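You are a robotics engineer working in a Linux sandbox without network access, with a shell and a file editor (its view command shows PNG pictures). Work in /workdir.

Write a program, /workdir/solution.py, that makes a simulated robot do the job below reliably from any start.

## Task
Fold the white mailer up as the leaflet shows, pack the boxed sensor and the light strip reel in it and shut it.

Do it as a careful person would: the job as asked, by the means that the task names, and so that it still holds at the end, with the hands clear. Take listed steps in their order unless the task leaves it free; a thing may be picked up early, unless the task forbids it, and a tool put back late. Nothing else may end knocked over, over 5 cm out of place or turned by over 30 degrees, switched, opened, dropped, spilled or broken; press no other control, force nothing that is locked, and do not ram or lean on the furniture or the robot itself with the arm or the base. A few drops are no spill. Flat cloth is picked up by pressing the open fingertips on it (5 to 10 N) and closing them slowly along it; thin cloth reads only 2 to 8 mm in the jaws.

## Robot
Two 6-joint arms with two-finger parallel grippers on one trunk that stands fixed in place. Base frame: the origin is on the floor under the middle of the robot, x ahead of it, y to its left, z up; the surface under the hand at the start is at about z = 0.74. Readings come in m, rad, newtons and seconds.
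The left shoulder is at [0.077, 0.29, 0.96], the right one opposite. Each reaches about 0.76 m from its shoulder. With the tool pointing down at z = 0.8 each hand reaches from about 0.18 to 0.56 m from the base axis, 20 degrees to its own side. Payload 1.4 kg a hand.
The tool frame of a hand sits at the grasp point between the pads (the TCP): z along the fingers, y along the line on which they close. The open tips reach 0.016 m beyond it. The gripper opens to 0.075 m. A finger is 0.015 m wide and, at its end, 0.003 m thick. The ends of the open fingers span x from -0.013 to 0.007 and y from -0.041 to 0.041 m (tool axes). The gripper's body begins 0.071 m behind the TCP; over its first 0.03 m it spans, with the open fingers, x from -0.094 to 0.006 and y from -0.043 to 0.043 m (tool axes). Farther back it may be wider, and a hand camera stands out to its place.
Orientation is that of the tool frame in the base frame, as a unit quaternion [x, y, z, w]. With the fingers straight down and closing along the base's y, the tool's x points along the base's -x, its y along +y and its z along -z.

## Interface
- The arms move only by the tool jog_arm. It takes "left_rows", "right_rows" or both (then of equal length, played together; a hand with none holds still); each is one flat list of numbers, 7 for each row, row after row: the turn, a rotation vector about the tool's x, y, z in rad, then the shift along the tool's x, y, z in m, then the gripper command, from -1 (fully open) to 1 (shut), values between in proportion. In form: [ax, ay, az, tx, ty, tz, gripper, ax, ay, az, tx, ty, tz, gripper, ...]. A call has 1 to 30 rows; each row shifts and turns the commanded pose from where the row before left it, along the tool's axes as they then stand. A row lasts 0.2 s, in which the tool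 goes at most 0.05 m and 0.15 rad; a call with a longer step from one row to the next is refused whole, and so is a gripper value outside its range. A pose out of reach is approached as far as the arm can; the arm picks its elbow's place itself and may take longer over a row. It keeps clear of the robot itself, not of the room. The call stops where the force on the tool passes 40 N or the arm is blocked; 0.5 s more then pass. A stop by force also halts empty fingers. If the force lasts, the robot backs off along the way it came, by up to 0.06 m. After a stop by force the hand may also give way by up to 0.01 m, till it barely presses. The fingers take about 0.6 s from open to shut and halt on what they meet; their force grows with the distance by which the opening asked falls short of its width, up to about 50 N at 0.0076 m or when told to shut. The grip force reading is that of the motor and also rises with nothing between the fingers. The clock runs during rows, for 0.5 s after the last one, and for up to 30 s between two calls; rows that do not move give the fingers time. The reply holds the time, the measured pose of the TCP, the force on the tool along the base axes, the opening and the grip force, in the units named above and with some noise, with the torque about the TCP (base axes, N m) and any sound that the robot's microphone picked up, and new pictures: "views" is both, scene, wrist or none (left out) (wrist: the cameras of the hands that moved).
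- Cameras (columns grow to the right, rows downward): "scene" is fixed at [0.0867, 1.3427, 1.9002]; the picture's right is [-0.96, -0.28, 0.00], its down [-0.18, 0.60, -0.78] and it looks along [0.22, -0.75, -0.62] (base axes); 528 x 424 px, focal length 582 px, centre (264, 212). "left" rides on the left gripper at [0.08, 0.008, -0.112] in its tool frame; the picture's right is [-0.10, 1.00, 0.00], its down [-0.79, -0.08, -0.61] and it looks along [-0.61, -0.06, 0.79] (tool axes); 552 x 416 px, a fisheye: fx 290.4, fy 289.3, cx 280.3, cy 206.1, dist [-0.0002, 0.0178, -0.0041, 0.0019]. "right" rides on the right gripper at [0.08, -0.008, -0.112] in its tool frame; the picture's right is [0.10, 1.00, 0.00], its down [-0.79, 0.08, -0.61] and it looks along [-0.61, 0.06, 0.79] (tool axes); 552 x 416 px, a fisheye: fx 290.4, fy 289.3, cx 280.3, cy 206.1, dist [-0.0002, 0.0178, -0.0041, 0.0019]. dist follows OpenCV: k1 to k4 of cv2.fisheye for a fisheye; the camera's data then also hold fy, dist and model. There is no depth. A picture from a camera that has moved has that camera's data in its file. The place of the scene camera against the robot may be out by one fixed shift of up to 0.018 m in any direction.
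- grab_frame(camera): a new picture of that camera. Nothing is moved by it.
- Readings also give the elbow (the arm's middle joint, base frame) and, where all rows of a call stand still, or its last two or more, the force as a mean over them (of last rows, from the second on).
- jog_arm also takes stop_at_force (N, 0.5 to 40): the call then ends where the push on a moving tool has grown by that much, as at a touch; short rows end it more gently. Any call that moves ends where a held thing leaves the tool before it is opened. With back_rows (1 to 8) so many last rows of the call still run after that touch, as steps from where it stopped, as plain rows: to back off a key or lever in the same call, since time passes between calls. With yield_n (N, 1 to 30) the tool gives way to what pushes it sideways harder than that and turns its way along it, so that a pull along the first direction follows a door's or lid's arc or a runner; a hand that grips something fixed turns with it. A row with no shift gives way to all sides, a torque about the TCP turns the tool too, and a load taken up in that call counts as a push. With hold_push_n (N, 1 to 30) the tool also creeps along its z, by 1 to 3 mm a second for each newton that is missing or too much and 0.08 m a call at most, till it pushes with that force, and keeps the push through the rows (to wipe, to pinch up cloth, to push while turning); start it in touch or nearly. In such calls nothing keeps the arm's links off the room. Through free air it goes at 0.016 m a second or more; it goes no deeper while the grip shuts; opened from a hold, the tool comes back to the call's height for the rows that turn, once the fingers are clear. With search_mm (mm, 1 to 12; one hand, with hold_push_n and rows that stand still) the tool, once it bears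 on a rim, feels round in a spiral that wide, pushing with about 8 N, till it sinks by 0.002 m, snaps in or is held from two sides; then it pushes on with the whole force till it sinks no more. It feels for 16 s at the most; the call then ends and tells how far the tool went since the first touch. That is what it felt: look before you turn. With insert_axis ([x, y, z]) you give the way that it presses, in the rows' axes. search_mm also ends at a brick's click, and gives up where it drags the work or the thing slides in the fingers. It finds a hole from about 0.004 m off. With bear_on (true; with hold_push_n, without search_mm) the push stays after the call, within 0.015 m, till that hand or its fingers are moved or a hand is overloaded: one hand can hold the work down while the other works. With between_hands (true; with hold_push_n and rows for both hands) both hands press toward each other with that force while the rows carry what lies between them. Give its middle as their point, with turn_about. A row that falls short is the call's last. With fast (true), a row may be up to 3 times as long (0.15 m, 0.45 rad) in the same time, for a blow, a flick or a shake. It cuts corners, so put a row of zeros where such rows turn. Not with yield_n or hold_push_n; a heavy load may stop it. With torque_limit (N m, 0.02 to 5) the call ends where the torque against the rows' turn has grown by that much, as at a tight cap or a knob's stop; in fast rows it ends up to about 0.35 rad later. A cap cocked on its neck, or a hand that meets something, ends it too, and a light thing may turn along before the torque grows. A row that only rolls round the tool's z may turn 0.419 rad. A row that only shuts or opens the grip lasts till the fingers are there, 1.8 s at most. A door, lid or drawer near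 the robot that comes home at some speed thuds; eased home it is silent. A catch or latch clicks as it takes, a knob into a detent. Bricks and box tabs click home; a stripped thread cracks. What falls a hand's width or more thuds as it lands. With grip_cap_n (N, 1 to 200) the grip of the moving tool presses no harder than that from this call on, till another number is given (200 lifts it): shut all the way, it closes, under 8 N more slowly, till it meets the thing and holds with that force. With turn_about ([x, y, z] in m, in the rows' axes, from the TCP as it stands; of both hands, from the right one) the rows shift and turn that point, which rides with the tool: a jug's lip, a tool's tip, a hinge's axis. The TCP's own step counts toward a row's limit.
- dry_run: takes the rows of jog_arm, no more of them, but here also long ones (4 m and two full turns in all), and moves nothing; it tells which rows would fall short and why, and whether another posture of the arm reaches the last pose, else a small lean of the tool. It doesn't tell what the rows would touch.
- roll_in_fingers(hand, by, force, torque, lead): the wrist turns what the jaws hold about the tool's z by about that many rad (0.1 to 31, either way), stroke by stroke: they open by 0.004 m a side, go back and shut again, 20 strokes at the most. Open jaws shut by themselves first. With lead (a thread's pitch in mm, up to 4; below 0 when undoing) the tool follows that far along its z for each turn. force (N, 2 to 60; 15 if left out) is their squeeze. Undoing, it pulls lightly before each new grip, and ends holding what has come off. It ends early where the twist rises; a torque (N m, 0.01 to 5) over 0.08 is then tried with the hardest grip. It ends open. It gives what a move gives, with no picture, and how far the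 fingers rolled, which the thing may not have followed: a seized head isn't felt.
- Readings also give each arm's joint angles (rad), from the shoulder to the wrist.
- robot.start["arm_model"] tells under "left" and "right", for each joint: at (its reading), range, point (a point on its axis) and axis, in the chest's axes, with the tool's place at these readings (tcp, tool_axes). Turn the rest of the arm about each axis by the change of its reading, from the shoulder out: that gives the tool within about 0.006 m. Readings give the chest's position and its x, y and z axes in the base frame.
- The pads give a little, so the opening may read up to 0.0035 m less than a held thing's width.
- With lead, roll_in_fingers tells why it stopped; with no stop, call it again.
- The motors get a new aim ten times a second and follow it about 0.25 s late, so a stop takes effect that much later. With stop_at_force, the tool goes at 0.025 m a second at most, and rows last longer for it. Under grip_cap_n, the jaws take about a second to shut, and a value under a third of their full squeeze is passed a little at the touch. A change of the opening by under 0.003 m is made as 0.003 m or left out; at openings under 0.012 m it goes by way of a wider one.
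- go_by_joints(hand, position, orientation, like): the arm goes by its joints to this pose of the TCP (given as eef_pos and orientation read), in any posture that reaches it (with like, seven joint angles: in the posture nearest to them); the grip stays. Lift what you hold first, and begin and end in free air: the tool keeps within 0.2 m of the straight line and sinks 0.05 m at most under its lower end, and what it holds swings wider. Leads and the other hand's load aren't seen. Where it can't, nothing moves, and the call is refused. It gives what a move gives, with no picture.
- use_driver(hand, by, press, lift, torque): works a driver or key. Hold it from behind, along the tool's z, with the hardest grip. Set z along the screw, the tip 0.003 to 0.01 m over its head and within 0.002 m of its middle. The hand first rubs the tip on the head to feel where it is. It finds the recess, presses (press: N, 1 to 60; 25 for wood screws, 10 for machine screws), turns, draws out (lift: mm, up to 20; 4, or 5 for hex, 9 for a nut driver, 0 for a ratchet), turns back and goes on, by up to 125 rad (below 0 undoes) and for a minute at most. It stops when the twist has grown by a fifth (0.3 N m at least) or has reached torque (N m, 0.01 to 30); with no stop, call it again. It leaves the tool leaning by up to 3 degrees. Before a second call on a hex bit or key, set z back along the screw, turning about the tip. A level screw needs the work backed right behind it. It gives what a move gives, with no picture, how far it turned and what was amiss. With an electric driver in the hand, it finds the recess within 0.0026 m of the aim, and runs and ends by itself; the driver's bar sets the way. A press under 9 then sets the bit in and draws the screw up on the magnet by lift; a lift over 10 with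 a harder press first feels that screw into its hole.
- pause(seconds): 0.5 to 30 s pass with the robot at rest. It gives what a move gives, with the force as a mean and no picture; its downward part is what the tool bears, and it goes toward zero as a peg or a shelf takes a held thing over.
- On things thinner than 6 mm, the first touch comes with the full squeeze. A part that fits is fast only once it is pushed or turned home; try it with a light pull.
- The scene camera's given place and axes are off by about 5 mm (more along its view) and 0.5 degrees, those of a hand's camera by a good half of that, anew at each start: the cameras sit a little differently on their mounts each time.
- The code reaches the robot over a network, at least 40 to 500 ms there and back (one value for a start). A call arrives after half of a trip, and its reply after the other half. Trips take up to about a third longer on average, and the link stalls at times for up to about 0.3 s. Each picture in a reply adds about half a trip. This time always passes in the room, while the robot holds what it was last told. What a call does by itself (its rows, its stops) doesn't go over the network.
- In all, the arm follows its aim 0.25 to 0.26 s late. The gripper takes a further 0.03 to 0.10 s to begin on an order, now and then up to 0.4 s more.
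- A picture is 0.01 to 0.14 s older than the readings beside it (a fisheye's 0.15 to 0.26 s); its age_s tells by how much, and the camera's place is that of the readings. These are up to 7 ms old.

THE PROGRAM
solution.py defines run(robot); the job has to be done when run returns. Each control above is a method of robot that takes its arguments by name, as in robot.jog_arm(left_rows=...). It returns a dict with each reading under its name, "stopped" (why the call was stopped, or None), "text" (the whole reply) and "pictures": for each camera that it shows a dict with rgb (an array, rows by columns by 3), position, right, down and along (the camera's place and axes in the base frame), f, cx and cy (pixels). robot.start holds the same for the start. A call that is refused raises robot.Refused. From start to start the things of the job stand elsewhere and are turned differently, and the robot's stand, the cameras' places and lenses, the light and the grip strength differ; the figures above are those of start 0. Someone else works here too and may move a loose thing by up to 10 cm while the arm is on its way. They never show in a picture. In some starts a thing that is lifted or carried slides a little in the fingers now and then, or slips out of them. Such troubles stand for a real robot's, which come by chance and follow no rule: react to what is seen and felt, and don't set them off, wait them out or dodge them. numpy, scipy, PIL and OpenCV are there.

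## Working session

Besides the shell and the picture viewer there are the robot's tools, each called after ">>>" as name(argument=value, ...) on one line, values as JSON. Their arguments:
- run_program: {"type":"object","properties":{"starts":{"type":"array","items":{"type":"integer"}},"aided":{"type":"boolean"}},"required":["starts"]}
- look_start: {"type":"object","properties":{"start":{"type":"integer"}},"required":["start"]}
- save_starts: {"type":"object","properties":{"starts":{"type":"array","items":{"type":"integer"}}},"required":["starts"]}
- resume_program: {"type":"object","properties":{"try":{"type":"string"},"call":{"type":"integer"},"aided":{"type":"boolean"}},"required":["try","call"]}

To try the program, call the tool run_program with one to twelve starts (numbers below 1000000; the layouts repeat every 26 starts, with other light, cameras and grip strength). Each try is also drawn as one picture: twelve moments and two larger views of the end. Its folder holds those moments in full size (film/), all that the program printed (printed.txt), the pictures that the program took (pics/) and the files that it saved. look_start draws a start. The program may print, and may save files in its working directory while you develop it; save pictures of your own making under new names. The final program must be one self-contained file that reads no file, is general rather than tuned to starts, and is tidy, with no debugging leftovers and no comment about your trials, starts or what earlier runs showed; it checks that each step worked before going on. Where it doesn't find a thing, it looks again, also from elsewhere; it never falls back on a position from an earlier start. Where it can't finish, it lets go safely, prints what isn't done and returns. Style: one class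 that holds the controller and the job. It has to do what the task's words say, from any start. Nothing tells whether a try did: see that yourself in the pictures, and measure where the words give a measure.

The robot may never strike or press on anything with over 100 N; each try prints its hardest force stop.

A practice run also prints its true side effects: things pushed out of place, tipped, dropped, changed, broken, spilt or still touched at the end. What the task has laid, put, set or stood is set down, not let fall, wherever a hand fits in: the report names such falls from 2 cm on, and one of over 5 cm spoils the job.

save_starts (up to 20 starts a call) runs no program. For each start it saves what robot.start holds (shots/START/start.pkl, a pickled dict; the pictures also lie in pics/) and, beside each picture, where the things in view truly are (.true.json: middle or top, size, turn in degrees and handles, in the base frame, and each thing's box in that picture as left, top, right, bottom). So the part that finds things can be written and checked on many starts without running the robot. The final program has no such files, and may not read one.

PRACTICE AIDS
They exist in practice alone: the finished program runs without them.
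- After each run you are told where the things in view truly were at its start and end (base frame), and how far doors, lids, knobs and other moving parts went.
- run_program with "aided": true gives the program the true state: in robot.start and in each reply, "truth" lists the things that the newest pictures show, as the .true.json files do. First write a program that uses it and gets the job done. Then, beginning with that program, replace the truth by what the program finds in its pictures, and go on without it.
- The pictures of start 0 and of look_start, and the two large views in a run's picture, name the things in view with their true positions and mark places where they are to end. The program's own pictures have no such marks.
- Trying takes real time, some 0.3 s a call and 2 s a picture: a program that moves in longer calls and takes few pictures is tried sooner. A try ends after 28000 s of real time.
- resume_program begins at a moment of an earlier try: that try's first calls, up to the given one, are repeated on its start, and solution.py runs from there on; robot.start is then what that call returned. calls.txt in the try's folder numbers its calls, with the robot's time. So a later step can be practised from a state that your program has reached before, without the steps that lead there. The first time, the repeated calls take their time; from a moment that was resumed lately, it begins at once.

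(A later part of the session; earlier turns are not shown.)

View /tmp/inside3.png

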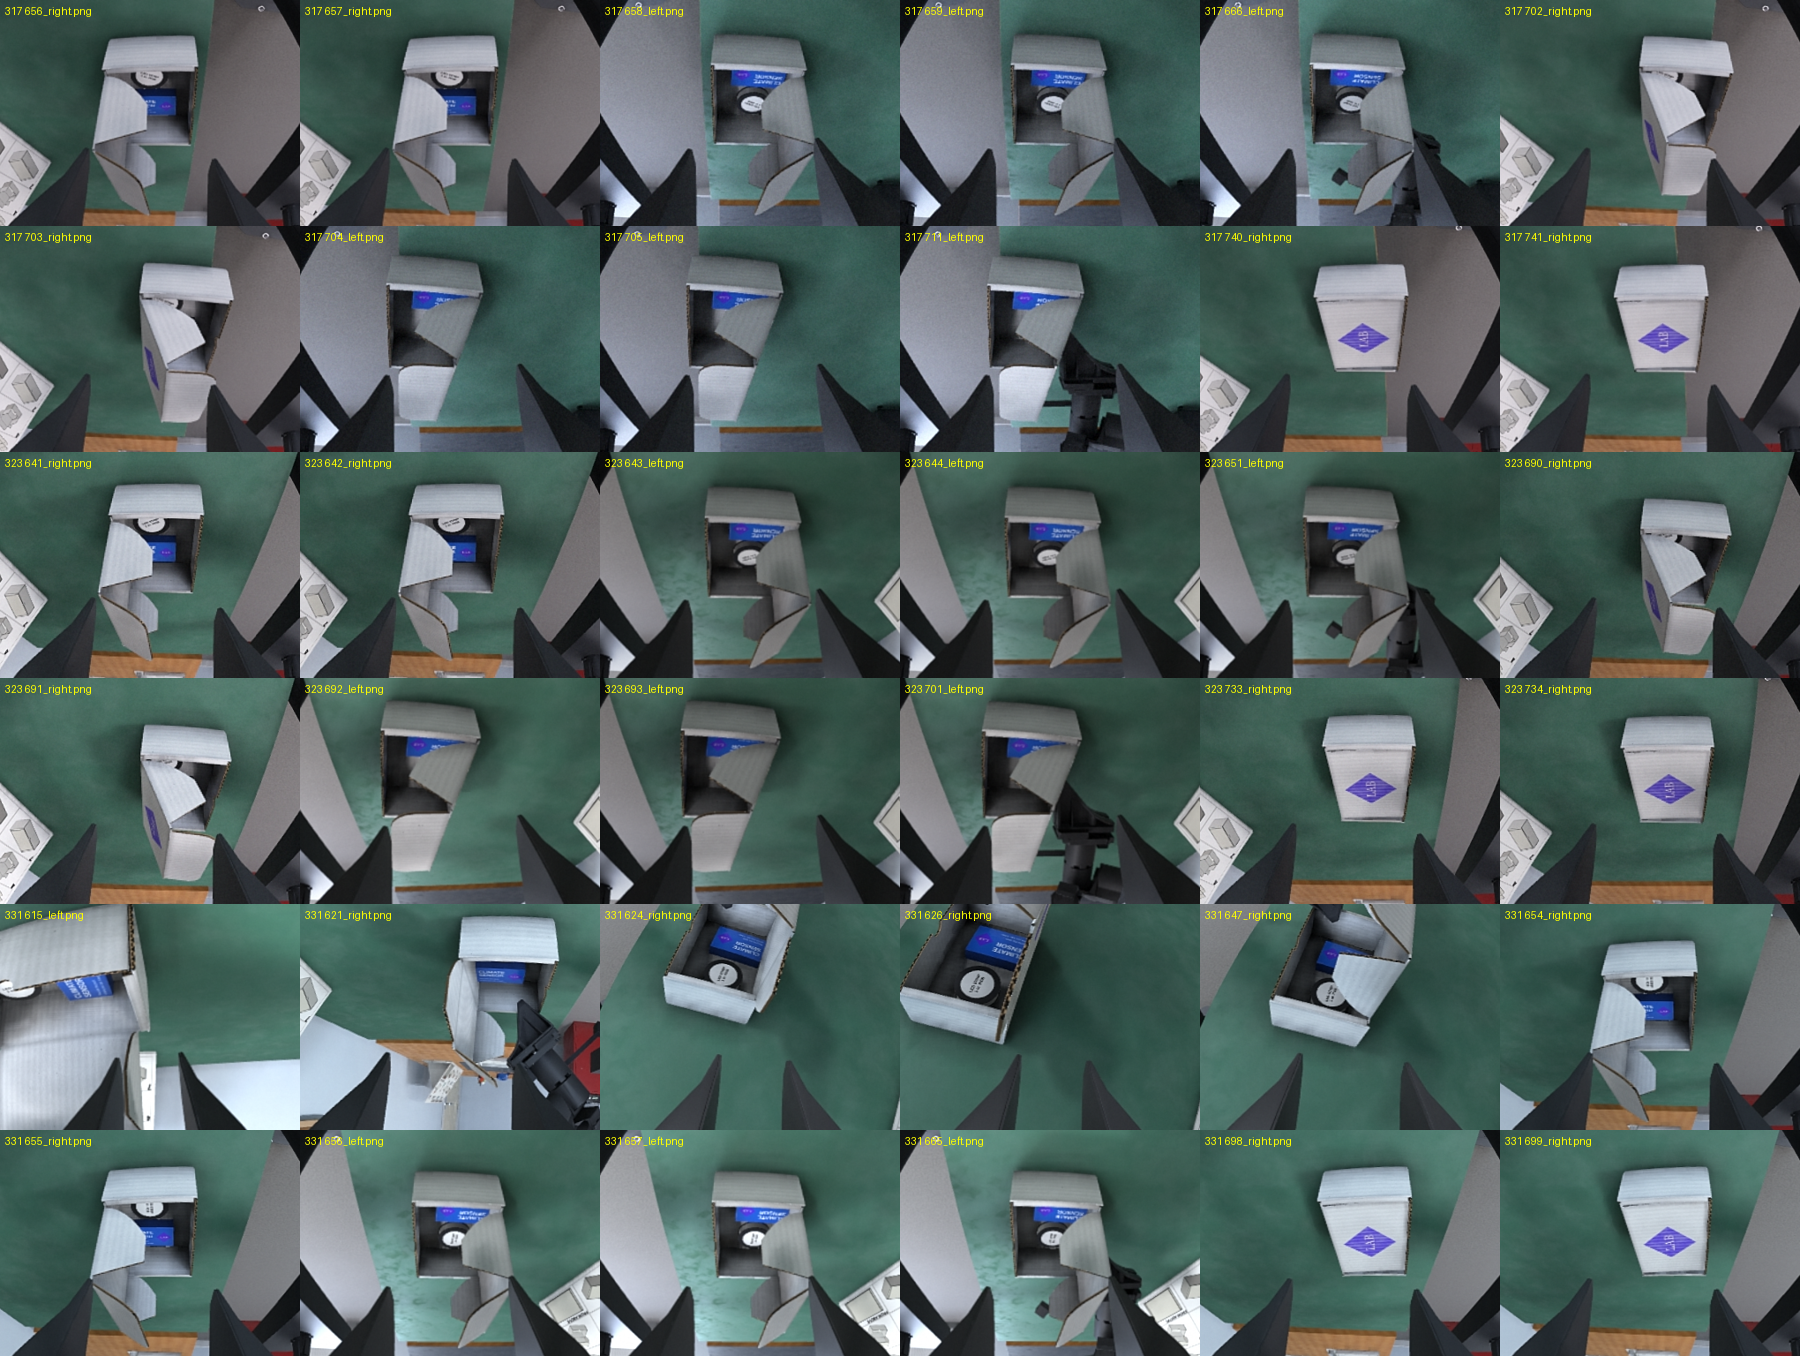

